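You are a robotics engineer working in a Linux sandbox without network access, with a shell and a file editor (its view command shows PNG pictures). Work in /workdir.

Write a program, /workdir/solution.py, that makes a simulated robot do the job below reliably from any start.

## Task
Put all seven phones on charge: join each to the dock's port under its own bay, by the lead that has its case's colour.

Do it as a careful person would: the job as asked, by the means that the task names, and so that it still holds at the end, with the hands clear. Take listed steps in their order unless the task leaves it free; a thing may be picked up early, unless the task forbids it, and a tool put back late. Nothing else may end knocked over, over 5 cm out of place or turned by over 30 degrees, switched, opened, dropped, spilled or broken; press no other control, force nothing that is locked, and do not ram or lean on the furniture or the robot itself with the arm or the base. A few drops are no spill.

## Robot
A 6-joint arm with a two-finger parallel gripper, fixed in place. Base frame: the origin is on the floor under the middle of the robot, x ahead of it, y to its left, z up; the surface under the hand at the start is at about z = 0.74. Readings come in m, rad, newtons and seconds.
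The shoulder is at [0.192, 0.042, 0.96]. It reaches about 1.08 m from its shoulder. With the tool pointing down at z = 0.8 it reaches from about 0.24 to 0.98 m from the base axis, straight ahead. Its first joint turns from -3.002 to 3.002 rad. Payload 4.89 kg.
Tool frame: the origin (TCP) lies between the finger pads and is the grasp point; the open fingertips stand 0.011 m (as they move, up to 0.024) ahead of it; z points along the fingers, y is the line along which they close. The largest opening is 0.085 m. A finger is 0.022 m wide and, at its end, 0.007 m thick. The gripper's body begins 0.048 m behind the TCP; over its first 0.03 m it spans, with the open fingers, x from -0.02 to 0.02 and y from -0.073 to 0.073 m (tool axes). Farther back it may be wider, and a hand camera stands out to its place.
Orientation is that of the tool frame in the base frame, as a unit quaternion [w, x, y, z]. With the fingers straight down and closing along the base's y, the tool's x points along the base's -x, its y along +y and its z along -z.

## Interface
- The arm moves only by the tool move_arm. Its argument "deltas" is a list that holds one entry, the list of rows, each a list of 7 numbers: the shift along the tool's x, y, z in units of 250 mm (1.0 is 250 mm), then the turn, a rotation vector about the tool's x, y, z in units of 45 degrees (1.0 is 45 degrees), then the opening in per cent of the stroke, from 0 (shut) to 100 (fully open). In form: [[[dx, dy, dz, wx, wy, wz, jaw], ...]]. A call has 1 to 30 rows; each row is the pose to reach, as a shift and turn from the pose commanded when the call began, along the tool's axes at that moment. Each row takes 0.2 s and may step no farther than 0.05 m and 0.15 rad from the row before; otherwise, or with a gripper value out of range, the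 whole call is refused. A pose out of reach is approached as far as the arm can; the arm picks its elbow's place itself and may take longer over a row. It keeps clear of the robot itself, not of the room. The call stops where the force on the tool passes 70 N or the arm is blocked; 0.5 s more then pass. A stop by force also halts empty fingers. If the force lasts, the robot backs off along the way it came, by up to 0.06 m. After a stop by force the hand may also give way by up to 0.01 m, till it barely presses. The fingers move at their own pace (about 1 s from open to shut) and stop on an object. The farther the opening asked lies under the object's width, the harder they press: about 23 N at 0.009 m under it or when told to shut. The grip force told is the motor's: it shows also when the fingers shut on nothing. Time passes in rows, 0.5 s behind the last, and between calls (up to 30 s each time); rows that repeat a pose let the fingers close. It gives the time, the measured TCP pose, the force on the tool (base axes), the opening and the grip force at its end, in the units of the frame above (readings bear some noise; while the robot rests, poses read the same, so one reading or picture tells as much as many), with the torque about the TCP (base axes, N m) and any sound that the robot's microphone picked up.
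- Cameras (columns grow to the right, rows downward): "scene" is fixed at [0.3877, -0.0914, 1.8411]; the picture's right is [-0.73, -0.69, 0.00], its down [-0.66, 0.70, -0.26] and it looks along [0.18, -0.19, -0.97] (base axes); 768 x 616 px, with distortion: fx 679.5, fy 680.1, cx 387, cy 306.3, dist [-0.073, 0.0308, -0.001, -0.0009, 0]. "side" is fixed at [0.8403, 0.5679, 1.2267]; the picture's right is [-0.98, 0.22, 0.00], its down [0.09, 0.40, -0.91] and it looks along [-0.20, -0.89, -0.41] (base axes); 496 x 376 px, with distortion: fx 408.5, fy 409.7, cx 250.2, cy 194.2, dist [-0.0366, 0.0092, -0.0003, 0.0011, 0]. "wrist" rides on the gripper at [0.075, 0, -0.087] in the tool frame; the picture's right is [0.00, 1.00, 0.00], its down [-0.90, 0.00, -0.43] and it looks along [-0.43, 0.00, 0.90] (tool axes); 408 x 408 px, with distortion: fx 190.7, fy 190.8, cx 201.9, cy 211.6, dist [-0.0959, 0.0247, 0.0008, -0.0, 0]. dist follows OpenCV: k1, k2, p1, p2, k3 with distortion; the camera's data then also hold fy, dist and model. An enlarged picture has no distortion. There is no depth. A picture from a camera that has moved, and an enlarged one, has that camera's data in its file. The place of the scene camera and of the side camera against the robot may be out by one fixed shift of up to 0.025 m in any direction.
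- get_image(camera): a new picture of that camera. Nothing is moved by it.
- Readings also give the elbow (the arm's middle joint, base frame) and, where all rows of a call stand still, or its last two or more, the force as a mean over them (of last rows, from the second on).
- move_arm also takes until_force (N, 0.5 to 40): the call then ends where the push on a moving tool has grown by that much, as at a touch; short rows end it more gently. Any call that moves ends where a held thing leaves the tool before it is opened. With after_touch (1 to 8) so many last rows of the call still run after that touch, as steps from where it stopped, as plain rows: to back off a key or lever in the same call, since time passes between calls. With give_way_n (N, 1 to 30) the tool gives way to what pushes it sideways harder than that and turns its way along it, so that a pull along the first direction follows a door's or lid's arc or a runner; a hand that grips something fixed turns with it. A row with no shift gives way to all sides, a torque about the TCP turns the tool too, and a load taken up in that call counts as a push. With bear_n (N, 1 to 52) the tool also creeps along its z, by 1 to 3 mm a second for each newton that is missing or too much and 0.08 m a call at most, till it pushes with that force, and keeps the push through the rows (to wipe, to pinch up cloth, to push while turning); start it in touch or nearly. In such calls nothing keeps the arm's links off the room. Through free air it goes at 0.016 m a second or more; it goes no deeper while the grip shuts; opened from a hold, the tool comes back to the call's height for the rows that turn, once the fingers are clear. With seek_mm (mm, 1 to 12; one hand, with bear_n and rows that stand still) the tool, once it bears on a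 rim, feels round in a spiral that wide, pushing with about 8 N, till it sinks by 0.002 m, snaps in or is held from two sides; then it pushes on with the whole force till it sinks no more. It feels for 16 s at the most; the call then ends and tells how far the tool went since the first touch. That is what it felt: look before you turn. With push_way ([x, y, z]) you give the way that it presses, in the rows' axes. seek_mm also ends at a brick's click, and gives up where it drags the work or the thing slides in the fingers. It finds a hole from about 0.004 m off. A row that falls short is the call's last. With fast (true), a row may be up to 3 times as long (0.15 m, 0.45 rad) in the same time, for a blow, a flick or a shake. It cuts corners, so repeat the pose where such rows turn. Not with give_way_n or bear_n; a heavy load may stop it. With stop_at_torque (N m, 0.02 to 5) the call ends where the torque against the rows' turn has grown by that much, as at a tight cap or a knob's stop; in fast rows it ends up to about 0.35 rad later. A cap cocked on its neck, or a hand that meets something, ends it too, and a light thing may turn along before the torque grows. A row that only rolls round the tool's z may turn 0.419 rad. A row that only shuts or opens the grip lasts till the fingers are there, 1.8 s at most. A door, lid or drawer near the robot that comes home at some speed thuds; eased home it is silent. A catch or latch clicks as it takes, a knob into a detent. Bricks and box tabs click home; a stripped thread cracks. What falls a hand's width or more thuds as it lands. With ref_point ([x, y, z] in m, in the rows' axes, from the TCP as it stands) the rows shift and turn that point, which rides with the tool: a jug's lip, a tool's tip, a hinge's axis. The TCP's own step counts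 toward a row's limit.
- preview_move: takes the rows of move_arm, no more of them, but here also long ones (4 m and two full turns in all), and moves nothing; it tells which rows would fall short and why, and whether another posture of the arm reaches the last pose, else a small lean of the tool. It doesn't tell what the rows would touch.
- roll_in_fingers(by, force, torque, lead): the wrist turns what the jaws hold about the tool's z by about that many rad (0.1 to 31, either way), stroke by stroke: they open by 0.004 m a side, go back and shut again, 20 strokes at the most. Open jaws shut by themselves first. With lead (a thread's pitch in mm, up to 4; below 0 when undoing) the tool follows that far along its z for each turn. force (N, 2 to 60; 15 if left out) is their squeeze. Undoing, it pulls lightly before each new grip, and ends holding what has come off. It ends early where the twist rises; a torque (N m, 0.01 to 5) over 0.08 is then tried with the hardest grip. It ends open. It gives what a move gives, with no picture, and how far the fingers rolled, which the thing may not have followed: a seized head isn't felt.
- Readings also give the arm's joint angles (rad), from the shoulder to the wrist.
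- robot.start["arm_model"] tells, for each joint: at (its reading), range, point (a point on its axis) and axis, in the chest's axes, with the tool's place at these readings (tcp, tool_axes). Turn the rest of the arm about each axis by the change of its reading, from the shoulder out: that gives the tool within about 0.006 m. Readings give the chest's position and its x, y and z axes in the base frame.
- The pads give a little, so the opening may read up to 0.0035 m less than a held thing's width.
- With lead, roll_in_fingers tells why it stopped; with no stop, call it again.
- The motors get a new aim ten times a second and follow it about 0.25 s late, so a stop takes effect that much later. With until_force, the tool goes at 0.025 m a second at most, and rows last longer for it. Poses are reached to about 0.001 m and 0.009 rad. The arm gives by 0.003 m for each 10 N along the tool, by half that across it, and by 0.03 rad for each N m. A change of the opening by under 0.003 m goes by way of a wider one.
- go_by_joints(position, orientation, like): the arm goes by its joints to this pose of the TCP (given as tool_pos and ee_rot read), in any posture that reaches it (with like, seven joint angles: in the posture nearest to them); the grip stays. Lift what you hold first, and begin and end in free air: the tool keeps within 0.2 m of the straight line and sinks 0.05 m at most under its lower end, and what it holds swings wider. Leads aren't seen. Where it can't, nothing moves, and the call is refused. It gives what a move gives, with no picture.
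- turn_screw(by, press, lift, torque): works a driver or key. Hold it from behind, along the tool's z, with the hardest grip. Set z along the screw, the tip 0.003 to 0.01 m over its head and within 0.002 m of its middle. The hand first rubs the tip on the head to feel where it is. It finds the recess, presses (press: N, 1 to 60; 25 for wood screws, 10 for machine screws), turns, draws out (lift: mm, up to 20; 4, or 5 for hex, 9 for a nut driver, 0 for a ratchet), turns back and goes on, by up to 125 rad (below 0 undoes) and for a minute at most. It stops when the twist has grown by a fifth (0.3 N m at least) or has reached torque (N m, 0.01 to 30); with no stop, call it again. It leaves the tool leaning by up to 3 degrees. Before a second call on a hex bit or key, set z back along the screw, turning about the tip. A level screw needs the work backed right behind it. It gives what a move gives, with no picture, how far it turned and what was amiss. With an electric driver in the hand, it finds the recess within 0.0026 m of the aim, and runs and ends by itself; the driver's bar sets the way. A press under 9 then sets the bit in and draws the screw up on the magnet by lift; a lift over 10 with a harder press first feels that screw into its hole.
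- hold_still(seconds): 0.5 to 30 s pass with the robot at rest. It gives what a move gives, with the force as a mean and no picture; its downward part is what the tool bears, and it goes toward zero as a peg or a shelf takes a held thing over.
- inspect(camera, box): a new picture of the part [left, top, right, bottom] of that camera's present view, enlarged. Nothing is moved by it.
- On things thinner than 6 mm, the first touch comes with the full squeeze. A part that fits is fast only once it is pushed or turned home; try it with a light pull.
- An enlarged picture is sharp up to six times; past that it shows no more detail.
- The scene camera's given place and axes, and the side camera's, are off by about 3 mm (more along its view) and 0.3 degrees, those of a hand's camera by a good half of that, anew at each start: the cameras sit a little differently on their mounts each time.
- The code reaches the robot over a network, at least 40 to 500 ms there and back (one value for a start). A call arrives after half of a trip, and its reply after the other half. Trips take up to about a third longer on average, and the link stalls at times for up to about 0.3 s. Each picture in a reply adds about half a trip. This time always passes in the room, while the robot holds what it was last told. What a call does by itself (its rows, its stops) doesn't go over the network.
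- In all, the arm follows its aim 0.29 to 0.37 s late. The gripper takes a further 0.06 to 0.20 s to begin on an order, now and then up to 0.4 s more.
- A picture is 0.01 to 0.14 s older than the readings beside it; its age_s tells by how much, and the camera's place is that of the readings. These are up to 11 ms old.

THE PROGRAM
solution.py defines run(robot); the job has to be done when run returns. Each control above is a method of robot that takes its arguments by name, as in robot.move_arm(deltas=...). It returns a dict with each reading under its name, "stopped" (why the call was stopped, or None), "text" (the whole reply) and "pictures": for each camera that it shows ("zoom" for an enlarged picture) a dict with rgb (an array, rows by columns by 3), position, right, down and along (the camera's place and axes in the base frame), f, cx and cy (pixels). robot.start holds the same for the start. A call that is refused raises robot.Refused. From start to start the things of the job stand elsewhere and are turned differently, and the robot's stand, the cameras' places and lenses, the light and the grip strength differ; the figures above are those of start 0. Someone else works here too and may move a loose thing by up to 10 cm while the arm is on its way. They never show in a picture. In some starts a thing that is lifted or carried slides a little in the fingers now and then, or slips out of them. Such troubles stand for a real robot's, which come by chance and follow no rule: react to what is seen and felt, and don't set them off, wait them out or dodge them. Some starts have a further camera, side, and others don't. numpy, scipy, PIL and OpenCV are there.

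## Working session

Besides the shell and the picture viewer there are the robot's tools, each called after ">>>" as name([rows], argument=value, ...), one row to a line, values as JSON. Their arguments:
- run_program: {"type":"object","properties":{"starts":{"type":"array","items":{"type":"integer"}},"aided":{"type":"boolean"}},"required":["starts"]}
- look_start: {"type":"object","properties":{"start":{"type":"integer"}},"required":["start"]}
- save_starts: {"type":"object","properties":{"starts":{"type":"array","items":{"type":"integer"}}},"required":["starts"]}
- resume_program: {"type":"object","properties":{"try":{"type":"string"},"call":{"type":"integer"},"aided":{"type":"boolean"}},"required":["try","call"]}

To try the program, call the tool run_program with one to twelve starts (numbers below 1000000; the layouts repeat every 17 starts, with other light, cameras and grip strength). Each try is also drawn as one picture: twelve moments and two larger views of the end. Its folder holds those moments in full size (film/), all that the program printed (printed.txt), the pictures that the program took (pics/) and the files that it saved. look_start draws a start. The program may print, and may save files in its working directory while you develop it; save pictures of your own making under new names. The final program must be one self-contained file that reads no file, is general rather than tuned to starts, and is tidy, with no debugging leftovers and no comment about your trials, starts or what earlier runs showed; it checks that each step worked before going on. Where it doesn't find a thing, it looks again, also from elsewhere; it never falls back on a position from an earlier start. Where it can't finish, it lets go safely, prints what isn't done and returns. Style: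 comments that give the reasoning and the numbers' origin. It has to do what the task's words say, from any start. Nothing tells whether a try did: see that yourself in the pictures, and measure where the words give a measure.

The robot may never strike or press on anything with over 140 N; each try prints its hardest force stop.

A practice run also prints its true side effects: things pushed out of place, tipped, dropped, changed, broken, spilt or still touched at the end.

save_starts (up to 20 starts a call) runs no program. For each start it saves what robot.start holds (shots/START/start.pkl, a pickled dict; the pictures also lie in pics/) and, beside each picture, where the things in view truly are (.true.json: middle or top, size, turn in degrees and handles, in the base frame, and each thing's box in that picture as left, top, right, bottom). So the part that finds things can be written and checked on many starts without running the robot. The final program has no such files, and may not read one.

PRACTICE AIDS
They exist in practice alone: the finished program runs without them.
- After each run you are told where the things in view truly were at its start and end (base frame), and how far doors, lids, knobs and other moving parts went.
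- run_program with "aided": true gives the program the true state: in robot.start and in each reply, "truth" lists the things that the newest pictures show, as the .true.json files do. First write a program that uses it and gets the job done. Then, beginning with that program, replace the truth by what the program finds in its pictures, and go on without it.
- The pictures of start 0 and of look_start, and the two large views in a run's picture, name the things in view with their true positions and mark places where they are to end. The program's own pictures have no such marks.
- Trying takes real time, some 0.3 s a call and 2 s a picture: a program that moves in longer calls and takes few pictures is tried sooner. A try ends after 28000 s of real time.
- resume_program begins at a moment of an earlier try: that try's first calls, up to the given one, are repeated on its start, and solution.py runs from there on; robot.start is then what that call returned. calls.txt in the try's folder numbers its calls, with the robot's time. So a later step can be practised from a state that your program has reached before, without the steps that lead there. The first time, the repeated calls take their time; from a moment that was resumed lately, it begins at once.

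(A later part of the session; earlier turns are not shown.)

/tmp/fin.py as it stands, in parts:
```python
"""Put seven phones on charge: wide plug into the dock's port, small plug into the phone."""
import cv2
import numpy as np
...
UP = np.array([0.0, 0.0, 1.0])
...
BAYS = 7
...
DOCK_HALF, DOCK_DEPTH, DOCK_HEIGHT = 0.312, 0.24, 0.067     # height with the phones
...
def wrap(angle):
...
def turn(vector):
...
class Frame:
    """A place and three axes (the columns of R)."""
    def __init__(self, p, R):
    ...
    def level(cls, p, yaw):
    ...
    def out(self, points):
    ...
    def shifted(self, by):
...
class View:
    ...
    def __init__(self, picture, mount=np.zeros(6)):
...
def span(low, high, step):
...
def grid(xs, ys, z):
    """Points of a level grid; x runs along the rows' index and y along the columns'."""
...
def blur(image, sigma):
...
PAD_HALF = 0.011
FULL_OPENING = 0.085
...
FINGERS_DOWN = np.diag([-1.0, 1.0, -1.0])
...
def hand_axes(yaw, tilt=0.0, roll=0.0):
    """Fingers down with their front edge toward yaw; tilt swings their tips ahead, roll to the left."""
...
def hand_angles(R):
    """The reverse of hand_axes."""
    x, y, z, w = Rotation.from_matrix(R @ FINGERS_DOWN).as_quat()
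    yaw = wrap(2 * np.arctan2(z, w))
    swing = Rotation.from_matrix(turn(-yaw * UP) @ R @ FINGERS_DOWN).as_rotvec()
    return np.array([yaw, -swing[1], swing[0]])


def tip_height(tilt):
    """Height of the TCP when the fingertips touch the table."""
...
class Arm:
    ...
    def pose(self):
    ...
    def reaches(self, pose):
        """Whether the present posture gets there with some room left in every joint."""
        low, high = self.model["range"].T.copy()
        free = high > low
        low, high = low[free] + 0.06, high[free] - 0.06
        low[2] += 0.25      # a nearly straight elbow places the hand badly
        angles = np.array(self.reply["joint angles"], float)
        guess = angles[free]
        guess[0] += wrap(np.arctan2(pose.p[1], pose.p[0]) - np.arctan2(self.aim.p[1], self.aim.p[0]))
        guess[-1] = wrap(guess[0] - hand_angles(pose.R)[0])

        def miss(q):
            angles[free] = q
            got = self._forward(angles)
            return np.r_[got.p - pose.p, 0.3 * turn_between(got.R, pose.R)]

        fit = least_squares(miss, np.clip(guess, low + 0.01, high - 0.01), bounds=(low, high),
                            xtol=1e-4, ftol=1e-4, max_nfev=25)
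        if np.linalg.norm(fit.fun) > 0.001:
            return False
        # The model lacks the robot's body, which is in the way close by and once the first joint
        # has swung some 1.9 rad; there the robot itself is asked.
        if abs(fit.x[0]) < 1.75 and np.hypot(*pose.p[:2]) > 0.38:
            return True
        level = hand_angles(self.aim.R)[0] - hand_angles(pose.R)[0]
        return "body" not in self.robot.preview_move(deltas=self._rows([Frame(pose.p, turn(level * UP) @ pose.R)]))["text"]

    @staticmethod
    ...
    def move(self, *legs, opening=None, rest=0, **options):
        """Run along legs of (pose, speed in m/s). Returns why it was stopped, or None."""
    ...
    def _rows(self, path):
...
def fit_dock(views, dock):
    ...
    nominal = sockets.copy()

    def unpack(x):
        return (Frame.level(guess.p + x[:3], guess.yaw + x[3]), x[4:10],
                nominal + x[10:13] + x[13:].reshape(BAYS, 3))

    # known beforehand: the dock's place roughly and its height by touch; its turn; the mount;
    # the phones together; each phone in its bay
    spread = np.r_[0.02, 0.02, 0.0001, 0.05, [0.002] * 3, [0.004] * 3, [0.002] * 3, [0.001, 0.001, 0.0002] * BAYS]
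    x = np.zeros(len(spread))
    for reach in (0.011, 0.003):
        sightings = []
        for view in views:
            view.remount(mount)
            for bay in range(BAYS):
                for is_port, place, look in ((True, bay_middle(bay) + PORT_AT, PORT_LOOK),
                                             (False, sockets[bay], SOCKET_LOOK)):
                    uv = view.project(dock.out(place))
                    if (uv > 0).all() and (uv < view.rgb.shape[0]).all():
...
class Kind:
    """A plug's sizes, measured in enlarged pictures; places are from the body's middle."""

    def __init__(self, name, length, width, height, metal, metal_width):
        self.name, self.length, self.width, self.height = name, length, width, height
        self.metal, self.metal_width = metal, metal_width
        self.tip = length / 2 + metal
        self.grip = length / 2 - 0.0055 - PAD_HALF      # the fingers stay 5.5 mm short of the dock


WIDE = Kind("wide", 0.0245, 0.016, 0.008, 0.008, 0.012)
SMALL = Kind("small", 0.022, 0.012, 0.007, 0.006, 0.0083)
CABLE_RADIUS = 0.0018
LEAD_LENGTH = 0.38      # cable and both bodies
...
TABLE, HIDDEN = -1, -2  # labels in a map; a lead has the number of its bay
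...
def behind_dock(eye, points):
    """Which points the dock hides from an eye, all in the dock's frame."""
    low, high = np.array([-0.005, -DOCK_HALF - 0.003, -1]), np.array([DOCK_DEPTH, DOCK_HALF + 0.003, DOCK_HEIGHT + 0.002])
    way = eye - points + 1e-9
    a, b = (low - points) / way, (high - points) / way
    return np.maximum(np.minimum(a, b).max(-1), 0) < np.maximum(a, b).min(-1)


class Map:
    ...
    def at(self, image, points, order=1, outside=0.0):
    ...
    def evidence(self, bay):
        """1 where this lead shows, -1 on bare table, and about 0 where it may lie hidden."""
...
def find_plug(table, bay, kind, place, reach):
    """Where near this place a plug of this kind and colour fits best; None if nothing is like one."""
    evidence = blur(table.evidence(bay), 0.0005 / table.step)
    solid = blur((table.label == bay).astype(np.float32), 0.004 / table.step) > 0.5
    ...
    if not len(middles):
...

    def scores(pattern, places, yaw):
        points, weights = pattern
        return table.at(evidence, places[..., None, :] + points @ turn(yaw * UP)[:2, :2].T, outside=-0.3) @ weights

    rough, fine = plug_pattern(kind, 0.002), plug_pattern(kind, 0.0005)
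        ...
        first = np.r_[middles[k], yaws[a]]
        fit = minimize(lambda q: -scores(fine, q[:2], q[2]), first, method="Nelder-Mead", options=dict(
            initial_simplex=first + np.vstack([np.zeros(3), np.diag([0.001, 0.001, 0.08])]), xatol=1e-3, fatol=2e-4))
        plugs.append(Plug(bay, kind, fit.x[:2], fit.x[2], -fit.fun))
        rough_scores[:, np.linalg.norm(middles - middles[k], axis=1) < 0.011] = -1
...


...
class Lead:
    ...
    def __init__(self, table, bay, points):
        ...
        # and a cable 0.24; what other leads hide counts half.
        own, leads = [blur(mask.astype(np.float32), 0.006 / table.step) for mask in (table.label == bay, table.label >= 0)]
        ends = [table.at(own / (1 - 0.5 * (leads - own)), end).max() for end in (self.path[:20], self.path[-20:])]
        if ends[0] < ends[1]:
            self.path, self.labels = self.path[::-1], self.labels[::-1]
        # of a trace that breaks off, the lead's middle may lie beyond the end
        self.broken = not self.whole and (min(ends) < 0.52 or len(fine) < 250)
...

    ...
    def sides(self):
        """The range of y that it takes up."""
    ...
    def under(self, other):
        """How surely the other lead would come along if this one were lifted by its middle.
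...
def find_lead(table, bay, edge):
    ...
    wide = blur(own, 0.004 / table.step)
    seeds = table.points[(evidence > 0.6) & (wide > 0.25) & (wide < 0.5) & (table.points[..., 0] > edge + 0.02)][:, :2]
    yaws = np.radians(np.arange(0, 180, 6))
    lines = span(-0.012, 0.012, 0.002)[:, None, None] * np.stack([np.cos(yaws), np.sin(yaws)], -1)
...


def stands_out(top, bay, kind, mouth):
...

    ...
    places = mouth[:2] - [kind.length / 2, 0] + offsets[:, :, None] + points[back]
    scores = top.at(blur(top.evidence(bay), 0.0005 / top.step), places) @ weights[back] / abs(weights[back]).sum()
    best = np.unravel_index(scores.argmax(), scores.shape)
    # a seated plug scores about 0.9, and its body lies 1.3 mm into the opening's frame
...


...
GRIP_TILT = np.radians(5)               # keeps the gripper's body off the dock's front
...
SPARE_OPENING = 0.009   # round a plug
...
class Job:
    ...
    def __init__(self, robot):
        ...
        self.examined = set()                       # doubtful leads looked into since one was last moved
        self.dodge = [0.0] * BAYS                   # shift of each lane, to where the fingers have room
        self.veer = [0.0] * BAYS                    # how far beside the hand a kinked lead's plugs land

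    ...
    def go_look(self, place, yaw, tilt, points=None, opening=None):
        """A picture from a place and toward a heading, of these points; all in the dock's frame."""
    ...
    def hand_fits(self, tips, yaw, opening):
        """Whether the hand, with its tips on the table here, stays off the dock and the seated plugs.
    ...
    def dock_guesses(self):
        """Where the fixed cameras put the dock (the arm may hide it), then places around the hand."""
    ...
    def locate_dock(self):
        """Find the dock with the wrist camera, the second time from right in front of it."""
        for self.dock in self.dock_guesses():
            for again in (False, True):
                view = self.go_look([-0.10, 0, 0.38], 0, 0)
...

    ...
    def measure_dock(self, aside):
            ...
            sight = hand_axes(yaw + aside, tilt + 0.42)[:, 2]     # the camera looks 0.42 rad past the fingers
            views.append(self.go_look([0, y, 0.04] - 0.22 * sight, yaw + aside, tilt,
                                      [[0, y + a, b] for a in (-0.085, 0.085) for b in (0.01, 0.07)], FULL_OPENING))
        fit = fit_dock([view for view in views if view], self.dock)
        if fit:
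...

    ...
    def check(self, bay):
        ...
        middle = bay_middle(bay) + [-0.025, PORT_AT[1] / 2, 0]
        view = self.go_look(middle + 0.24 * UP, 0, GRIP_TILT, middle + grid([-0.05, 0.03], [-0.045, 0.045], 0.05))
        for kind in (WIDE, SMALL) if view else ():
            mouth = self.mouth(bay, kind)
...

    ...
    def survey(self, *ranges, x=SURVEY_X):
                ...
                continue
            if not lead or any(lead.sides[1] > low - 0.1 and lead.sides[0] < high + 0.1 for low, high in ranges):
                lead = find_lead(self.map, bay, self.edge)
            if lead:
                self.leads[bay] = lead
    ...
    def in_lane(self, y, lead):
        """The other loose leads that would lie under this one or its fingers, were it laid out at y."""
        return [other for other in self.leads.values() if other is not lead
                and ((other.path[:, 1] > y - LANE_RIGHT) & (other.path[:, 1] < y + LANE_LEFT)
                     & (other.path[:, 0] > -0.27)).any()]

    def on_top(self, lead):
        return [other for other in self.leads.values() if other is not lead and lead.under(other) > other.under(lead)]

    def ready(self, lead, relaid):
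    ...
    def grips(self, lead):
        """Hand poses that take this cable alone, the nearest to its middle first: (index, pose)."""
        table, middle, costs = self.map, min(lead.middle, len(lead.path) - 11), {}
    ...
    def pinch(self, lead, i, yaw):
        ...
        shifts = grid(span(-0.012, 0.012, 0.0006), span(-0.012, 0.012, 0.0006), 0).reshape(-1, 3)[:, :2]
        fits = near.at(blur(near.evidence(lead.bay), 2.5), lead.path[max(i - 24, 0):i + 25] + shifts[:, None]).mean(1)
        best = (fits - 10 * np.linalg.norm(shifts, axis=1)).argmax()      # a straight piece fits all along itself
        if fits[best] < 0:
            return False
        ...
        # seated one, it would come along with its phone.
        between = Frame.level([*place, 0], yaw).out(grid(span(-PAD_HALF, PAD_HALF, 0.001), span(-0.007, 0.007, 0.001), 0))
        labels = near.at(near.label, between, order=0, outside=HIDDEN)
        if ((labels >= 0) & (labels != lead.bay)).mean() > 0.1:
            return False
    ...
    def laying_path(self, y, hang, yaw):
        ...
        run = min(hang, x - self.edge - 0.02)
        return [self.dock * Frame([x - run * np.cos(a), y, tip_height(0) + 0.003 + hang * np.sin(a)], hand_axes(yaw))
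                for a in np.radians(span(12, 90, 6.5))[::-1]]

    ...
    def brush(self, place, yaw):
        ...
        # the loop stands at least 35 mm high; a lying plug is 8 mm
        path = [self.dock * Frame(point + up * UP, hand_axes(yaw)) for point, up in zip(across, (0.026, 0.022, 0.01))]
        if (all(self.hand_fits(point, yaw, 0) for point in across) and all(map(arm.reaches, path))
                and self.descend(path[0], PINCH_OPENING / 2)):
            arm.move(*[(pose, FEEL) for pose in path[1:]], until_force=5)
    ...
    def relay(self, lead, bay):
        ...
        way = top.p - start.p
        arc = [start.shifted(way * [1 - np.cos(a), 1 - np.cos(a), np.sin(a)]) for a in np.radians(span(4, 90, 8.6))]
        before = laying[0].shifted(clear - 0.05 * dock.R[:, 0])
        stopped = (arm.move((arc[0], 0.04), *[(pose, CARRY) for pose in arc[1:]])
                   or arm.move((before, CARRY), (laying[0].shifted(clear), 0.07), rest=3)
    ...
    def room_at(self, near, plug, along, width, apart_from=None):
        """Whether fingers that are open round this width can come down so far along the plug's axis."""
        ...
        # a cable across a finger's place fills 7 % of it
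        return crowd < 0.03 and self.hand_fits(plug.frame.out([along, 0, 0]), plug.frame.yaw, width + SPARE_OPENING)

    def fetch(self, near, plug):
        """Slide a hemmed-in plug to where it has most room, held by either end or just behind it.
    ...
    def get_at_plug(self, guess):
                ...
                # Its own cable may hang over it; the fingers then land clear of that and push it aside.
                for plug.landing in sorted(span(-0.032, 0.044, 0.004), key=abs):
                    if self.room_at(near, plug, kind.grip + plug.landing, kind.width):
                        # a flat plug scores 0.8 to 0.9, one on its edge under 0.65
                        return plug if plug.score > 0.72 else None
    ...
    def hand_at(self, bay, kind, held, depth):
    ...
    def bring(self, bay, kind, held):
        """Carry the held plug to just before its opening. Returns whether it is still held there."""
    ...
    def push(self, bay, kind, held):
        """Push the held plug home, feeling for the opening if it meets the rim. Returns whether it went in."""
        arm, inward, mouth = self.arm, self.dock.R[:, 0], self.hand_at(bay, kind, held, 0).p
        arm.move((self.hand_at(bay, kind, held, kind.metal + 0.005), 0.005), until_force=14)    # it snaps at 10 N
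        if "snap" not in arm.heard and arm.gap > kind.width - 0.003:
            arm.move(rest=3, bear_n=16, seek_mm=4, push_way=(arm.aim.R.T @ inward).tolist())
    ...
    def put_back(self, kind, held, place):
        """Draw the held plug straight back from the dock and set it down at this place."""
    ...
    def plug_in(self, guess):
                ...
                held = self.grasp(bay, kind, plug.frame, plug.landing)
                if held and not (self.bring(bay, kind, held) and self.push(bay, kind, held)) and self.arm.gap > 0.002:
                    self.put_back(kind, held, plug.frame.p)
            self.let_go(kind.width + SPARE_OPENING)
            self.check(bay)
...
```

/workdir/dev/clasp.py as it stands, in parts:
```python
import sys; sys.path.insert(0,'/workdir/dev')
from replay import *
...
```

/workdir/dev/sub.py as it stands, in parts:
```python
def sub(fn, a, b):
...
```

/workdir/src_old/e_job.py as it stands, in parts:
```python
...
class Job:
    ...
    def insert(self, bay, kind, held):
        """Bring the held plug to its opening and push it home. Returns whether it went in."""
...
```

```bash
cd /workdir && cp -r src src_021 && cat > /tmp/tidy.py <<'EOF'
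import sys; sys.path.insert(0,'/workdir/dev')
from sub import sub
sub('a_base.py','''"""Put seven phones on charge: wide plug into the dock's port, small plug into the phone."""
''','''"""Put seven phones on charge: each lead's wide plug into the dock, its small plug into the phone.

The wrist camera finds the dock, its openings and the cases' colours, and maps the leads on the
table. Then, bay by bay, the leads that are in the way are moved aside, the right one is lifted by
its bend and laid down straight before the bay, and its two plugs are pushed in until they snap.
A picture shows whether each step worked. Lengths are in metres, angles in radians.
"""
''')
sub('b_arm.py','''    x, y, z, w = Rotation.from_matrix(R @ FINGERS_DOWN).as_quat()
    yaw = wrap(2 * np.arctan2(z, w))''','''    z, w = Rotation.from_matrix(R @ FINGERS_DOWN).as_quat()[2:]
    yaw = wrap(2 * np.arctan2(z, w))''')
sub('b_arm.py','''        return "body" not in self.robot.preview_move(deltas=self._rows([Frame(pose.p, turn(level * UP) @ pose.R)]))["text"]
''','''        rows = self._rows([Frame(pose.p, turn(level * UP) @ pose.R)])
        return "body" not in self.robot.preview_move(deltas=rows)["text"]
''')
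sub('c_dock.py','''    spread = np.r_[0.02, 0.02, 0.0001, 0.05, [0.002] * 3, [0.004] * 3, [0.002] * 3, [0.001, 0.001, 0.0002] * BAYS]
''','''    spread = np.r_[0.02, 0.02, 0.0001, 0.05, [0.002] * 3, [0.004] * 3,
                   [0.002] * 3, [0.001, 0.001, 0.0002] * BAYS]
''')
sub('d_leads.py','''    def __init__(self, name, length, width, height, metal, metal_width):
        self.name, self.length, self.width, self.height = name, length, width, height
''','''    def __init__(self, length, width, height, metal, metal_width):
        self.length, self.width, self.height = length, width, height
''')
sub('d_leads.py','''WIDE = Kind("wide", 0.0245, 0.016, 0.008, 0.008, 0.012)
SMALL = Kind("small", 0.022, 0.012, 0.007, 0.006, 0.0083)
''','''WIDE = Kind(length=0.0245, width=0.016, height=0.008, metal=0.008, metal_width=0.012)
SMALL = Kind(length=0.022, width=0.012, height=0.007, metal=0.006, metal_width=0.0083)
WIDE.name, SMALL.name = 'wide', 'small'  #DBG
''')
sub('d_leads.py','''    low, high = np.array([-0.005, -DOCK_HALF - 0.003, -1]), np.array([DOCK_DEPTH, DOCK_HALF + 0.003, DOCK_HEIGHT + 0.002])
''','''    low = np.array([-0.005, -DOCK_HALF - 0.003, -1])
    high = np.array([DOCK_DEPTH, DOCK_HALF + 0.003, DOCK_HEIGHT + 0.002])
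''')
sub('d_leads.py','''        return table.at(evidence, places[..., None, :] + points @ turn(yaw * UP)[:2, :2].T, outside=-0.3) @ weights
''','''        points = places[..., None, :] + points @ turn(yaw * UP)[:2, :2].T
        return table.at(evidence, points, outside=-0.3) @ weights
''')
sub('d_leads.py','''        fit = minimize(lambda q: -scores(fine, q[:2], q[2]), first, method="Nelder-Mead", options=dict(
            initial_simplex=first + np.vstack([np.zeros(3), np.diag([0.001, 0.001, 0.08])]), xatol=1e-3, fatol=2e-4))
''','''        simplex = first + np.vstack([np.zeros(3), np.diag([0.001, 0.001, 0.08])])
        fit = minimize(lambda q: -scores(fine, q[:2], q[2]), first, method="Nelder-Mead",
                       options=dict(initial_simplex=simplex, xatol=1e-3, fatol=2e-4))
''')
sub('d_leads.py','''        own, leads = [blur(mask.astype(np.float32), 0.006 / table.step) for mask in (table.label == bay, table.label >= 0)]
        ends = [table.at(own / (1 - 0.5 * (leads - own)), end).max() for end in (self.path[:20], self.path[-20:])]
''','''        own, leads = [blur(mask.astype(np.float32), 0.006 / table.step)
                      for mask in (table.label == bay, table.label >= 0)]
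        filled = own / (1 - 0.5 * (leads - own))
        ends = [table.at(filled, end).max() for end in (self.path[:20], self.path[-20:])]
''')
sub('d_leads.py','''    seeds = table.points[(evidence > 0.6) & (wide > 0.25) & (wide < 0.5) & (table.points[..., 0] > edge + 0.02)][:, :2]
''','''    cable = (evidence > 0.6) & (wide > 0.25) & (wide < 0.5)
    seeds = table.points[cable & (table.points[..., 0] > edge + 0.02)][:, :2]
''')
sub('d_leads.py','''    scores = top.at(blur(top.evidence(bay), 0.0005 / top.step), places) @ weights[back] / abs(weights[back]).sum()
''','''    evidence = blur(top.evidence(bay), 0.0005 / top.step)
    scores = top.at(evidence, places) @ weights[back] / abs(weights[back]).sum()
''')
sub('e_job.py','''        for self.dock in self.dock_guesses():
            for again in (False, True):''','''        for guess in self.dock_guesses():
            self.dock = guess
            for again in (False, True):''')
sub('e_job.py','''            views.append(self.go_look([0, y, 0.04] - 0.22 * sight, yaw + aside, tilt,
                                      [[0, y + a, b] for a in (-0.085, 0.085) for b in (0.01, 0.07)], FULL_OPENING))
''','''            corners = [[0, y + a, b] for a in (-0.085, 0.085) for b in (0.01, 0.07)]
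            views.append(self.go_look([0, y, 0.04] - 0.22 * sight, yaw + aside, tilt, corners, FULL_OPENING))
''')
sub('e_job.py','''        view = self.go_look(middle + 0.24 * UP, 0, GRIP_TILT, middle + grid([-0.05, 0.03], [-0.045, 0.045], 0.05))
''','''        corners = middle + grid([-0.05, 0.03], [-0.045, 0.045], 0.05)
        view = self.go_look(middle + 0.24 * UP, 0, GRIP_TILT, corners)
''')
sub('e_job.py','''            if not lead or any(lead.sides[1] > low - 0.1 and lead.sides[0] < high + 0.1 for low, high in ranges):
''','''            if not lead or any(lead.sides[1] > low - 0.1 and lead.sides[0] < high + 0.1
                               for low, high in ranges):
''')
sub('e_job.py','''        return [other for other in self.leads.values() if other is not lead and lead.under(other) > other.under(lead)]
''','''        return [other for other in self.leads.values()
                if other is not lead and lead.under(other) > other.under(lead)]
''')
sub('e_job.py','''        """Hand poses that take this cable alone, the nearest to its middle first: (index, pose)."""''',
'''        """Grips that take this cable alone, the nearest to its middle first: (index, the hand's half turn)."""''')
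sub('e_job.py','''        fits = near.at(blur(near.evidence(lead.bay), 2.5), lead.path[max(i - 24, 0):i + 25] + shifts[:, None]).mean(1)
        best = (fits - 10 * np.linalg.norm(shifts, axis=1)).argmax()      # a straight piece fits all along itself
''','''        piece = lead.path[max(i - 24, 0):i + 25]
        fits = near.at(blur(near.evidence(lead.bay), 2.5), piece + shifts[:, None]).mean(1)
        # a straight piece fits all along itself, so the least shift wins
        best = (fits - 10 * np.linalg.norm(shifts, axis=1)).argmax()
''')
sub('e_job.py','''        between = Frame.level([*place, 0], yaw).out(grid(span(-PAD_HALF, PAD_HALF, 0.001), span(-0.007, 0.007, 0.001), 0))
        labels = near.at(near.label, between, order=0, outside=HIDDEN)
''','''        between = grid(span(-PAD_HALF, PAD_HALF, 0.001), span(-0.007, 0.007, 0.001), 0)
        labels = near.at(near.label, Frame.level([*place, 0], yaw).out(between), order=0, outside=HIDDEN)
''')
sub('e_job.py','''        return [self.dock * Frame([x - run * np.cos(a), y, tip_height(0) + 0.003 + hang * np.sin(a)], hand_axes(yaw))
''','''        low = tip_height(0) + 0.003
        return [self.dock * Frame([x - run * np.cos(a), y, low + hang * np.sin(a)], hand_axes(yaw))
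''')
sub('e_job.py','''        path = [self.dock * Frame(point + up * UP, hand_axes(yaw)) for point, up in zip(across, (0.026, 0.022, 0.01))]
''','''        path = [self.dock * Frame(point + up * UP, hand_axes(yaw))
                for point, up in zip(across, (0.026, 0.022, 0.01))]
''')
sub('e_job.py','''        arc = [start.shifted(way * [1 - np.cos(a), 1 - np.cos(a), np.sin(a)]) for a in np.radians(span(4, 90, 8.6))]
''','''        arc = [start.shifted(way * [1 - np.cos(a), 1 - np.cos(a), np.sin(a)])
               for a in np.radians(span(4, 90, 8.6))]
''')
sub('e_job.py','''        return crowd < 0.03 and self.hand_fits(plug.frame.out([along, 0, 0]), plug.frame.yaw, width + SPARE_OPENING)
''','''        return crowd < 0.03 and self.hand_fits(plug.frame.out([along, 0, 0]), plug.frame.yaw,
                                               width + SPARE_OPENING)
''')
sub('e_job.py','''                for plug.landing in sorted(span(-0.032, 0.044, 0.004), key=abs):
                    if self.room_at(near, plug, kind.grip + plug.landing, kind.width):
''','''                for landing in sorted(span(-0.032, 0.044, 0.004), key=abs):
                    if self.room_at(near, plug, kind.grip + landing, kind.width):
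                        plug.landing = landing
''')
sub('e_job.py','''        arm.move((self.hand_at(bay, kind, held, kind.metal + 0.005), 0.005), until_force=14)    # it snaps at 10 N
''','''        # a plug snaps home at 10 N; the aim lies 5 mm beyond, as the arm gives 3 mm for each 10 N
        arm.move((self.hand_at(bay, kind, held, kind.metal + 0.005), 0.005), until_force=14)
''')
sub('e_job.py','''                if held and not (self.bring(bay, kind, held) and self.push(bay, kind, held)) and self.arm.gap > 0.002:
                    self.put_back(kind, held, plug.frame.p)
''','''                went_in = held and self.bring(bay, kind, held) and self.push(bay, kind, held)
                if held and not went_in and self.arm.gap > 0.002:
                    self.put_back(kind, held, plug.frame.p)
''')
sub('e_job.py','''# shift of each lane, to where the fingers have room''','''# how far each lane lies beside its usual place''')
EOF
python3 /tmp/tidy.py && ./build.sh && cat src/*.py | grep -v '#DBG' > /tmp/fin.py; awk 'length>112{print FNR": "length": "$0}' /tmp/fin.py; python3 -m py_compile /tmp/fin.py; timeout 300 python3 dev/clasp.py 017_start17 018_start43
```

```text
1490 solution.py
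017_start17 1<2:0.0/6.0 3<4:5.9/1.5 5<6:4.6/5.7
018_start43 3<4:52.1/2.2
```

>>> run_program(starts=[204,221,238,205,206,210,211,212,213,215,217,218])

```text
start 204: the program ran to its end; ended at 978 s after 370 calls; force stops 0; side effects: none; picture: runs/022_start204/film.png
truly, at the start (base frame, m): green charging lead middle [0.671, -0.1, 0.742]; green wide plug middle [0.675, -0.203, 0.744], turned -166.0 degrees; green small plug middle [0.717, -0.192, 0.743], turned -166.0 degrees; orange charging lead middle [0.709, 0.063, 0.743]; orange wide plug middle [0.736, -0.037, 0.744], turned -152.0 degrees; orange small plug middle [0.776, -0.017, 0.743], turned -152.0 degrees; purple charging lead middle [0.73, -0.04, 0.742]; purple wide plug middle [0.79, -0.125, 0.744], turned -132.0 degrees; purple small plug middle [0.82, -0.092, 0.743], turned -132.0 degrees; white charging lead middle [0.467, -0.225, 0.743]; white wide plug middle [0.498, -0.324, 0.744], turned -150.0 degrees; white small plug middle [0.536, -0.302, 0.743], turned -150.0 degrees; red charging lead middle [0.502, -0.169, 0.743]; red wide plug middle [0.587, -0.228, 0.744], turned -113.0 degrees; red small plug middle [0.604, -0.188, 0.743], turned -113.0 degrees; blue charging lead middle [0.331, -0.397, 0.744]
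truly, at the end (base frame, m): green charging lead middle [0.772, -0.059, 0.764]; green wide plug middle [0.827, -0.142, 0.764], turned -135.0 degrees; green small plug middle [0.847, -0.12, 0.799], turned -135.0 degrees; orange charging lead middle [0.709, -0.121, 0.764]; orange wide plug middle [0.765, -0.205, 0.764], turned -135.0 degrees; orange small plug middle [0.785, -0.182, 0.799], turned -135.0 degrees; purple charging lead middle [0.647, -0.183, 0.765]; purple wide plug middle [0.703, -0.267, 0.764], turned -135.0 degrees; purple small plug middle [0.723, -0.244, 0.799], turned -135.0 degrees; white charging lead middle [0.584, -0.246, 0.764]; white wide plug middle [0.64, -0.329, 0.764], turned -135.0 degrees; white small plug middle [0.661, -0.306, 0.799], turned -135.0 degrees; red charging lead middle [0.521, -0.309, 0.764]; red wide plug middle [0.578, -0.391, 0.764], turned -135.0 degrees; red small plug middle [0.598, -0.369, 0.799], turned -135.0 degrees; blue charging lead middle [0.461, -0.37, 0.765]
All seven phones are connected.
1334 54 {'calls': 370}

start 221: the program ran to its end; ended at 963 s after 371 calls; force stops 0; side effects: none; picture: runs/022_start221/film.png
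truly, at the start (base frame, m): green charging lead middle [0.671, -0.099, 0.742]; green wide plug middle [0.675, -0.202, 0.744], turned -166.0 degrees; green small plug middle [0.717, -0.191, 0.743], turned -166.0 degrees; orange charging lead middle [0.709, 0.063, 0.743]; orange wide plug middle [0.736, -0.037, 0.744], turned -152.0 degrees; orange small plug middle [0.776, -0.017, 0.743], turned -152.0 degrees; purple charging lead middle [0.73, -0.04, 0.742]; purple wide plug middle [0.79, -0.124, 0.744], turned -132.0 degrees; purple small plug middle [0.82, -0.092, 0.743], turned -132.0 degrees; white charging lead middle [0.467, -0.225, 0.743]; white wide plug middle [0.498, -0.324, 0.744], turned -150.0 degrees; white small plug middle [0.536, -0.301, 0.743], turned -150.0 degrees; red charging lead middle [0.502, -0.169, 0.743]; red wide plug middle [0.587, -0.228, 0.744], turned -113.0 degrees; red small plug middle [0.604, -0.187, 0.743], turned -113.0 degrees; blue charging lead middle [0.331, -0.397, 0.744]
truly, at the end (base frame, m): green charging lead middle [0.771, -0.059, 0.765]; green wide plug middle [0.827, -0.142, 0.764], turned -135.0 degrees; green small plug middle [0.847, -0.12, 0.799], turned -135.0 degrees; orange charging lead middle [0.709, -0.121, 0.765]; orange wide plug middle [0.765, -0.204, 0.764], turned -135.0 degrees; orange small plug middle [0.785, -0.181, 0.799], turned -135.0 degrees; purple charging lead middle [0.646, -0.183, 0.765]; purple wide plug middle [0.703, -0.266, 0.764], turned -135.0 degrees; purple small plug middle [0.723, -0.244, 0.799], turned -135.0 degrees; white charging lead middle [0.585, -0.246, 0.764]; white wide plug middle [0.641, -0.329, 0.764], turned -135.0 degrees; white small plug middle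 [0.661, -0.306, 0.799], turned -135.0 degrees; red charging lead middle [0.522, -0.308, 0.764]; red wide plug middle [0.578, -0.391, 0.764], turned -135.0 degrees; red small plug middle [0.598, -0.369, 0.799], turned -135.0 degrees; blue charging lead middle [0.461, -0.369, 0.765]
All seven phones are connected.
1301 58 {'calls': 371}

start 238: the program ran to its end; ended at 966 s after 369 calls; force stops 0; side effects: none; picture: runs/022_start238/film.png
truly, at the start (base frame, m): green charging lead middle [0.671, -0.099, 0.742]; green wide plug middle [0.675, -0.202, 0.744], turned -166.0 degrees; green small plug middle [0.717, -0.191, 0.743], turned -166.0 degrees; orange charging lead middle [0.709, 0.063, 0.743]; orange wide plug middle [0.736, -0.037, 0.744], turned -152.0 degrees; orange small plug middle [0.776, -0.017, 0.743], turned -152.0 degrees; purple charging lead middle [0.73, -0.04, 0.742]; purple wide plug middle [0.79, -0.124, 0.744], turned -132.0 degrees; purple small plug middle [0.82, -0.092, 0.743], turned -132.0 degrees; white charging lead middle [0.467, -0.225, 0.743]; white wide plug middle [0.498, -0.324, 0.744], turned -150.0 degrees; white small plug middle [0.536, -0.301, 0.743], turned -150.0 degrees; red charging lead middle [0.502, -0.169, 0.743]; red wide plug middle [0.587, -0.228, 0.744], turned -113.0 degrees; red small plug middle [0.604, -0.187, 0.743], turned -113.0 degrees; blue charging lead middle [0.331, -0.397, 0.744]
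truly, at the end (base frame, m): green charging lead middle [0.771, -0.059, 0.764]; green wide plug middle [0.827, -0.142, 0.764], turned -135.0 degrees; green small plug middle [0.847, -0.12, 0.799], turned -135.0 degrees; orange charging lead middle [0.709, -0.121, 0.765]; orange wide plug middle [0.765, -0.204, 0.764], turned -135.0 degrees; orange small plug middle [0.785, -0.182, 0.799], turned -135.0 degrees; purple charging lead middle [0.647, -0.183, 0.765]; purple wide plug middle [0.703, -0.266, 0.764], turned -135.0 degrees; purple small plug middle [0.723, -0.244, 0.799], turned -135.0 degrees; white charging lead middle [0.585, -0.246, 0.765]; white wide plug middle [0.64, -0.329, 0.764], turned -135.0 degrees; white small plug middle [0.661, -0.306, 0.799], turned -135.0 degrees; red charging lead middle [0.522, -0.308, 0.764]; red wide plug middle [0.578, -0.391, 0.764], turned -135.0 degrees; red small plug middle [0.598, -0.369, 0.799], turned -135.0 degrees; blue charging lead middle [0.46, -0.369, 0.764]
All seven phones are connected.
1293 57 {'calls': 369}

start 205: the program ran to its end; ended at 937 s after 377 calls; force stops 0; side effects: none; picture: runs/022_start205/film.png
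truly, at the start (base frame, m): green charging lead middle [0.498, -0.152, 0.742]; green wide plug middle [0.557, -0.237, 0.744], turned -133.0 degrees; green small plug middle [0.586, -0.204, 0.743], turned -133.0 degrees; orange charging lead middle [0.595, -0.017, 0.743]; orange wide plug middle [0.685, -0.067, 0.744], turned -107.0 degrees; orange small plug middle [0.699, -0.024, 0.743], turned -107.0 degrees; purple charging lead middle [0.593, -0.059, 0.743]; purple wide plug middle [0.615, -0.16, 0.744], turned -154.0 degrees; purple small plug middle [0.655, -0.142, 0.743], turned -154.0 degrees; white charging lead middle [0.339, -0.298, 0.742]; white wide plug middle [0.41, -0.373, 0.744], turned -124.0 degrees; white small plug middle [0.434, -0.336, 0.743], turned -124.0 degrees; red charging lead middle [0.434, -0.259, 0.742]; red wide plug middle [0.505, -0.334, 0.744], turned -124.0 degrees; red small plug middle [0.529, -0.298, 0.743], turned -124.0 degrees; blue charging lead middle [0.207, -0.428, 0.742]
truly, at the end (base frame, m): green charging lead middle [0.665, -0.094, 0.764]; green wide plug middle [0.721, -0.177, 0.764], turned -135.0 degrees; green small plug middle [0.741, -0.155, 0.799], turned -135.0 degrees; orange charging lead middle [0.603, -0.156, 0.765]; orange wide plug middle [0.659, -0.24, 0.764], turned -135.0 degrees; orange small plug middle [0.679, -0.218, 0.799], turned -135.0 degrees; purple charging lead middle [0.539, -0.221, 0.764]; purple wide plug middle [0.597, -0.302, 0.764], turned -135.0 degrees; purple small plug middle [0.617, -0.28, 0.799], turned -135.0 degrees; white charging lead middle [0.478, -0.282, 0.764]; white wide plug middle [0.534, -0.364, 0.764], turned -135.0 degrees; white small plug middle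 [0.554, -0.342, 0.799], turned -135.0 degrees; red charging lead middle [0.417, -0.343, 0.764]; red wide plug middle [0.472, -0.427, 0.764], turned -135.0 degrees; red small plug middle [0.492, -0.404, 0.799], turned -135.0 degrees; blue charging lead middle [0.354, -0.405, 0.765]
All seven phones are connected.
1363 53 {'calls': 377}

start 206: the program ran to its end; ended at 985 s after 376 calls; force stops 0; side effects: none; picture: runs/022_start206/film.png
truly, at the start (base frame, m): green charging lead middle [0.611, -0.112, 0.742]; green wide plug middle [0.632, -0.213, 0.744], turned -156.0 degrees; green small plug middle [0.672, -0.195, 0.743], turned -156.0 degrees; orange charging lead middle [0.77, -0.076, 0.742]; orange wide plug middle [0.865, -0.117, 0.744], turned -101.0 degrees; orange small plug middle [0.873, -0.073, 0.743], turned -101.0 degrees; purple charging lead middle [0.679, -0.166, 0.742]; purple wide plug middle [0.71, -0.261, 0.744], turned -105.0 degrees; purple small plug middle [0.721, -0.218, 0.743], turned -105.0 degrees; white charging lead middle [0.473, -0.288, 0.742]; white wide plug middle [0.564, -0.337, 0.744], turned -106.0 degrees; white small plug middle [0.576, -0.295, 0.743], turned -106.0 degrees; red charging lead middle [0.604, -0.248, 0.742]; red wide plug middle [0.63, -0.348, 0.744], turned -153.0 degrees; red small plug middle [0.669, -0.328, 0.743], turned -153.0 degrees; blue charging lead middle [0.374, -0.623, 0.742]
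truly, at the end (base frame, m): green charging lead middle [0.807, -0.095, 0.764]; green wide plug middle [0.863, -0.177, 0.764], turned -135.0 degrees; green small plug middle [0.883, -0.155, 0.799], turned -135.0 degrees; orange charging lead middle [0.746, -0.154, 0.768]; orange wide plug middle [0.8, -0.24, 0.764], turned -135.0 degrees; orange small plug middle [0.82, -0.217, 0.799], turned -135.0 degrees; purple charging lead middle [0.742, -0.212, 0.767]; purple wide plug middle [0.738, -0.302, 0.764], turned -135.0 degrees; purple small plug middle [0.758, -0.279, 0.799], turned -135.0 degrees; white charging lead middle [0.62, -0.281, 0.764]; white wide plug middle [0.676, -0.364, 0.764], turned -135.0 degrees; white small plug middle [0.696, -0.341, 0.799], turned -135.0 degrees; red charging lead middle [0.557, -0.344, 0.764]; red wide plug middle [0.614, -0.427, 0.764], turned -135.0 degrees; red small plug middle [0.634, -0.404, 0.799], turned -135.0 degrees; blue charging lead middle [0.495, -0.405, 0.765]
All seven phones are connected.
1424 57 {'calls': 376}

start 210: the program ran to its end; ended at 1105 s after 375 calls; force stops 0; side effects: none; picture: runs/022_start210/film.png
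truly, at the start (base frame, m): green charging lead middle [0.652, -0.14, 0.742]; green wide plug middle [0.68, -0.242, 0.744], turned -153.0 degrees; green small plug middle [0.716, -0.216, 0.743], turned -154.0 degrees; orange charging lead middle [0.731, -0.001, 0.742]; orange wide plug middle [0.809, -0.069, 0.744], turned -119.0 degrees; orange small plug middle [0.83, -0.03, 0.743], turned -119.0 degrees; purple charging lead middle [0.667, -0.06, 0.742]; purple wide plug middle [0.715, -0.147, 0.744], turned -138.0 degrees; purple small plug middle [0.746, -0.129, 0.743], turned -138.0 degrees; white charging lead middle [0.501, -0.212, 0.743]; white wide plug middle [0.543, -0.307, 0.745], turned -145.0 degrees; white small plug middle [0.578, -0.28, 0.743], turned -143.0 degrees; red charging lead middle [0.541, -0.301, 0.743]; red wide plug middle [0.615, -0.374, 0.744], turned -124.0 degrees; red small plug middle [0.637, -0.336, 0.743], turned -125.0 degrees; blue charging lead middle [0.299, -0.459, 0.742]
truly, at the end (base frame, m): green charging lead middle [0.806, -0.095, 0.765]; green wide plug middle [0.862, -0.177, 0.764], turned -134.0 degrees; green small plug middle [0.883, -0.155, 0.799], turned -135.0 degrees; orange charging lead middle [0.744, -0.156, 0.765]; orange wide plug middle [0.8, -0.24, 0.764], turned -135.0 degrees; orange small plug middle [0.82, -0.217, 0.799], turned -135.0 degrees; purple charging lead middle [0.682, -0.218, 0.765]; purple wide plug middle [0.738, -0.302, 0.764], turned -135.0 degrees; purple small plug middle [0.758, -0.279, 0.799], turned -135.0 degrees; white charging lead middle [0.619, -0.282, 0.765]; white wide plug middle [0.676, -0.364, 0.764], turned -135.0 degrees; white small plug middle [0.696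, -0.342, 0.799], turned -135.0 degrees; red charging lead middle [0.556, -0.344, 0.764]; red wide plug middle [0.614, -0.426, 0.764], turned -135.0 degrees; red small plug middle [0.633, -0.403, 0.799], turned -136.0 degrees; blue charging lead middle [0.496, -0.405, 0.765]
All seven phones are connected.
1470 58 {'calls': 375}

start 211: the program ran to its end; ended at 1036 s after 375 calls; force stops 0; side effects: none; picture: runs/022_start211/film.png
truly, at the start (base frame, m): green charging lead middle [0.689, -0.186, 0.742]; green wide plug middle [0.749, -0.27, 0.744], turned -132.0 degrees; green small plug middle [0.779, -0.237, 0.743], turned -132.0 degrees; orange charging lead middle [0.821, -0.058, 0.743]; orange wide plug middle [0.911, -0.11, 0.744], turned -107.0 degrees; orange small plug middle [0.923, -0.067, 0.743], turned -110.0 degrees; purple charging lead middle [0.774, -0.048, 0.744]; purple wide plug middle [0.785, -0.15, 0.744], turned -161.0 degrees; purple small plug middle [0.826, -0.138, 0.744], turned -161.0 degrees; white charging lead middle [0.574, -0.336, 0.742]; white wide plug middle [0.622, -0.429, 0.744], turned -139.0 degrees; white small plug middle [0.655, -0.399, 0.743], turned -139.0 degrees; red charging lead middle [0.571, -0.233, 0.742]; red wide plug middle [0.624, -0.322, 0.744], turned -137.0 degrees; red small plug middle [0.656, -0.291, 0.743], turned -137.0 degrees; blue charging lead middle [0.424, -0.489, 0.742]
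truly, at the end (base frame, m): green charging lead middle [0.842, -0.13, 0.765]; green wide plug middle [0.897, -0.213, 0.765], turned -135.0 degrees; green small plug middle [0.918, -0.19, 0.799], turned -135.0 degrees; orange charging lead middle [0.779, -0.192, 0.764]; orange wide plug middle [0.836, -0.275, 0.764], turned -135.0 degrees; orange small plug middle [0.856, -0.253, 0.799], turned -135.0 degrees; purple charging lead middle [0.718, -0.254, 0.765]; purple wide plug middle [0.773, -0.337, 0.764], turned -135.0 degrees; purple small plug middle [0.794, -0.315, 0.799], turned -135.0 degrees; white charging lead middle [0.656, -0.316, 0.764]; white wide plug middle [0.711, -0.399, 0.764], turned -135.0 degrees; white small plug middle [0.732, -0.377, 0.799], turned -135.0 degrees; red charging lead middle [0.593, -0.379, 0.765]; red wide plug middle [0.649, -0.462, 0.764], turned -135.0 degrees; red small plug middle [0.669, -0.439, 0.799], turned -135.0 degrees; blue charging lead middle [0.531, -0.441, 0.764]
All seven phones are connected.
1409 56 {'calls': 375}

start 212: the program ran to its end; ended at 929 s after 349 calls; force stops 0; side effects: none; picture: runs/022_start212/film.png
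truly, at the start (base frame, m): green charging lead middle [0.685, -0.202, 0.742]; green wide plug middle [0.757, -0.275, 0.744], turned -123.0 degrees; green small plug middle [0.781, -0.239, 0.743], turned -123.0 degrees; orange charging lead middle [0.927, -0.097, 0.742]; orange wide plug middle [1.015, -0.152, 0.744], turned -110.0 degrees; orange small plug middle [1.03, -0.111, 0.743], turned -110.0 degrees; purple charging lead middle [0.749, -0.093, 0.742]; purple wide plug middle [0.802, -0.182, 0.744], turned -137.0 degrees; purple small plug middle [0.834, -0.152, 0.743], turned -137.0 degrees; white charging lead middle [0.517, -0.29, 0.742]; white wide plug middle [0.588, -0.364, 0.744], turned -124.0 degrees; white small plug middle [0.613, -0.328, 0.743], turned -124.0 degrees; red charging lead middle [0.617, -0.293, 0.742]; red wide plug middle [0.68, -0.377, 0.744], turned -125.0 degrees; red small plug middle [0.706, -0.341, 0.743], turned -125.0 degrees; blue charging lead middle [0.392, -0.499, 0.742]
truly, at the end (base frame, m): green charging lead middle [0.842, -0.13, 0.764]; green wide plug middle [0.898, -0.213, 0.764], turned -135.0 degrees; green small plug middle [0.918, -0.19, 0.799], turned -135.0 degrees; orange charging lead middle [0.779, -0.192, 0.764]; orange wide plug middle [0.836, -0.275, 0.764], turned -135.0 degrees; orange small plug middle [0.856, -0.253, 0.799], turned -135.0 degrees; purple charging lead middle [0.718, -0.253, 0.765]; purple wide plug middle [0.773, -0.337, 0.764], turned -135.0 degrees; purple small plug middle [0.794, -0.315, 0.799], turned -135.0 degrees; white charging lead middle [0.654, -0.317, 0.764]; white wide plug middle [0.711, -0.4, 0.764], turned -135.0 degrees; white small plug middle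 [0.731, -0.377, 0.799], turned -135.0 degrees; red charging lead middle [0.6, -0.373, 0.764]; red wide plug middle [0.649, -0.462, 0.764], turned -135.0 degrees; red small plug middle [0.669, -0.44, 0.799], turned -135.0 degrees; blue charging lead middle [0.531, -0.44, 0.764]
All seven phones are connected.
1248 56 {'calls': 349}

start 213: the program ran to its end; ended at 1064 s after 375 calls; force stops 0; side effects: none; picture: runs/022_start213/film.png
truly, at the start (base frame, m): green charging lead middle [0.336, -0.389, 0.742]; green wide plug middle [0.41, -0.46, 0.744], turned -121.0 degrees; green small plug middle [0.433, -0.422, 0.743], turned -121.0 degrees; orange charging lead middle [0.696, -0.267, 0.742]; orange wide plug middle [0.716, -0.369, 0.744], turned -156.0 degrees; orange small plug middle [0.757, -0.351, 0.743], turned -156.0 degrees; purple charging lead middle [0.474, -0.369, 0.742]; purple wide plug middle [0.54, -0.449, 0.744], turned -128.0 degrees; purple small plug middle [0.567, -0.414, 0.743], turned -128.0 degrees; white charging lead middle [0.285, -0.491, 0.743]; white wide plug middle [0.305, -0.593, 0.744], turned -156.0 degrees; white small plug middle [0.344, -0.574, 0.743], turned -157.0 degrees; red charging lead middle [0.282, -0.46, 0.744]; red wide plug middle [0.362, -0.526, 0.744], turned -116.0 degrees; red small plug middle [0.382, -0.487, 0.743], turned -121.0 degrees; blue charging lead middle [0.09, -0.781, 0.742]
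truly, at the end (base frame, m): green charging lead middle [0.559, -0.342, 0.764]; green wide plug middle [0.615, -0.425, 0.764], turned -135.0 degrees; green small plug middle [0.635, -0.403, 0.799], turned -135.0 degrees; orange charging lead middle [0.497, -0.404, 0.764]; orange wide plug middle [0.553, -0.488, 0.764], turned -135.0 degrees; orange small plug middle [0.573, -0.465, 0.799], turned -135.0 degrees; purple charging lead middle [0.435, -0.466, 0.764]; purple wide plug middle [0.49, -0.55, 0.764], turned -135.0 degrees; purple small plug middle [0.511, -0.527, 0.799], turned -135.0 degrees; white charging lead middle [0.373, -0.529, 0.764]; white wide plug middle [0.428, -0.612, 0.764], turned -135.0 degrees; white small plug middle [0.448, -0.589, 0.799], turned -135.0 degrees; red charging lead middle [0.309, -0.592, 0.764]; red wide plug middle [0.366, -0.674, 0.764], turned -135.0 degrees; red small plug middle [0.386, -0.652, 0.799], turned -135.0 degrees; blue charging lead middle [0.248, -0.653, 0.764]
All seven phones are connected.
1446 59 {'calls': 375}

start 215: the program ran to its end; ended at 937 s after 348 calls; force stops 0; side effects: none; picture: runs/022_start215/film.png
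truly, at the start (base frame, m): green charging lead middle [0.591, -0.196, 0.742]; green wide plug middle [0.647, -0.279, 0.744], turned -127.0 degrees; green small plug middle [0.684, -0.248, 0.743], turned -133.0 degrees; orange charging lead middle [0.674, -0.077, 0.742]; orange wide plug middle [0.768, -0.12, 0.744], turned -105.0 degrees; orange small plug middle [0.777, -0.077, 0.743], turned -103.0 degrees; purple charging lead middle [0.595, -0.088, 0.743]; purple wide plug middle [0.672, -0.158, 0.744], turned -123.0 degrees; purple small plug middle [0.685, -0.13, 0.744], turned -128.0 degrees; white charging lead middle [0.439, -0.318, 0.743]; white wide plug middle [0.506, -0.395, 0.744], turned -127.0 degrees; white small plug middle [0.534, -0.361, 0.743], turned -127.0 degrees; red charging lead middle [0.52, -0.175, 0.743]; red wide plug middle [0.55, -0.275, 0.744], turned -154.0 degrees; red small plug middle [0.586, -0.253, 0.744], turned -150.0 degrees; blue charging lead middle [0.251, -0.401, 0.742]
truly, at the end (base frame, m): green charging lead middle [0.736, -0.095, 0.764]; green wide plug middle [0.791, -0.178, 0.764], turned -135.0 degrees; green small plug middle [0.812, -0.156, 0.799], turned -135.0 degrees; orange charging lead middle [0.673, -0.157, 0.765]; orange wide plug middle [0.729, -0.24, 0.764], turned -135.0 degrees; orange small plug middle [0.749, -0.218, 0.799], turned -135.0 degrees; purple charging lead middle [0.611, -0.219, 0.765]; purple wide plug middle [0.667, -0.302, 0.764], turned -135.0 degrees; purple small plug middle [0.687, -0.28, 0.799], turned -135.0 degrees; white charging lead middle [0.549, -0.282, 0.764]; white wide plug middle [0.605, -0.365, 0.764], turned -135.0 degrees; white small plug middle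 [0.625, -0.342, 0.799], turned -135.0 degrees; red charging lead middle [0.486, -0.344, 0.764]; red wide plug middle [0.543, -0.427, 0.764], turned -135.0 degrees; red small plug middle [0.562, -0.405, 0.799], turned -135.0 degrees; blue charging lead middle [0.425, -0.405, 0.765]
All seven phones are connected.
1310 52 {'calls': 348}

start 217: the program ran to its end; ended at 881 s after 350 calls; force stops 0; side effects: none; picture: runs/022_start217/film.png
truly, at the start (base frame, m): green charging lead middle [0.676, -0.219, 0.742]; green wide plug middle [0.745, -0.295, 0.744], turned -125.0 degrees; green small plug middle [0.77, -0.259, 0.743], turned -125.0 degrees; orange charging lead middle [0.887, -0.019, 0.742]; orange wide plug middle [0.909, -0.12, 0.744], turned -155.0 degrees; orange small plug middle [0.949, -0.102, 0.743], turned -155.0 degrees; purple charging lead middle [0.709, -0.093, 0.742]; purple wide plug middle [0.754, -0.186, 0.744], turned -142.0 degrees; purple small plug middle [0.788, -0.159, 0.743], turned -142.0 degrees; white charging lead middle [0.516, -0.304, 0.742]; white wide plug middle [0.571, -0.392, 0.744], turned -136.0 degrees; white small plug middle [0.602, -0.361, 0.743], turned -136.0 degrees; red charging lead middle [0.61, -0.307, 0.742]; red wide plug middle [0.681, -0.381, 0.744], turned -124.0 degrees; red small plug middle [0.706, -0.345, 0.743], turned -124.0 degrees; blue charging lead middle [0.411, -0.501, 0.742]
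truly, at the end (base frame, m): green charging lead middle [0.842, -0.13, 0.764]; green wide plug middle [0.898, -0.213, 0.764], turned -135.0 degrees; green small plug middle [0.918, -0.19, 0.799], turned -135.0 degrees; orange charging lead middle [0.78, -0.191, 0.764]; orange wide plug middle [0.835, -0.275, 0.764], turned -135.0 degrees; orange small plug middle [0.856, -0.252, 0.799], turned -135.0 degrees; purple charging lead middle [0.718, -0.253, 0.764]; purple wide plug middle [0.773, -0.337, 0.764], turned -135.0 degrees; purple small plug middle [0.793, -0.315, 0.799], turned -135.0 degrees; white charging lead middle [0.655, -0.317, 0.764]; white wide plug middle [0.711, -0.399, 0.764], turned -135.0 degrees; white small plug middle [0.731, -0.377, 0.799], turned -135.0 degrees; red charging lead middle [0.592, -0.379, 0.764]; red wide plug middle [0.649, -0.462, 0.764], turned -135.0 degrees; red small plug middle [0.669, -0.44, 0.799], turned -135.0 degrees; blue charging lead middle [0.532, -0.44, 0.765]
All seven phones are connected.
1295 55 {'calls': 350}

start 218: the program ran to its end; ended at 904 s after 350 calls; force stops 0; side effects: none; picture: runs/022_start218/film.png
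truly, at the start (base frame, m): green charging lead middle [0.639, -0.155, 0.742]; green wide plug middle [0.687, -0.246, 0.744], turned -140.0 degrees; green small plug middle [0.72, -0.218, 0.743], turned -140.0 degrees; orange charging lead middle [0.708, 0.006, 0.742]; orange wide plug middle [0.773, -0.075, 0.744], turned -129.0 degrees; orange small plug middle [0.8, -0.041, 0.743], turned -129.0 degrees; purple charging lead middle [0.528, -0.105, 0.74]; purple wide plug middle [0.603, -0.181, 0.744], turned -125.0 degrees; purple small plug middle [0.619, -0.142, 0.744], turned -128.0 degrees; white charging lead middle [0.532, -0.301, 0.743]; white wide plug middle [0.582, -0.393, 0.744], turned -142.0 degrees; white small plug middle [0.613, -0.363, 0.744], turned -140.0 degrees; red charging lead middle [0.569, -0.273, 0.743]; red wide plug middle [0.648, -0.338, 0.744], turned -118.0 degrees; red small plug middle [0.669, -0.3, 0.743], turned -118.0 degrees; blue charging lead middle [0.365, -0.284, 0.742]
truly, at the end (base frame, m): green charging lead middle [0.806, -0.095, 0.764]; green wide plug middle [0.862, -0.178, 0.764], turned -135.0 degrees; green small plug middle [0.882, -0.156, 0.799], turned -135.0 degrees; orange charging lead middle [0.745, -0.156, 0.765]; orange wide plug middle [0.8, -0.24, 0.764], turned -135.0 degrees; orange small plug middle [0.82, -0.218, 0.799], turned -135.0 degrees; purple charging lead middle [0.683, -0.218, 0.764]; purple wide plug middle [0.738, -0.302, 0.764], turned -135.0 degrees; purple small plug middle [0.758, -0.28, 0.799], turned -135.0 degrees; white charging lead middle [0.619, -0.282, 0.765]; white wide plug middle [0.675, -0.365, 0.764], turned -135.0 degrees; white small plug middle [0.695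, -0.342, 0.799], turned -135.0 degrees; red charging lead middle [0.559, -0.343, 0.765]; red wide plug middle [0.613, -0.427, 0.764], turned -135.0 degrees; red small plug middle [0.633, -0.405, 0.799], turned -135.0 degrees; blue charging lead middle [0.495, -0.406, 0.764]
All seven phones are connected.
1276 56 {'calls': 350}
```

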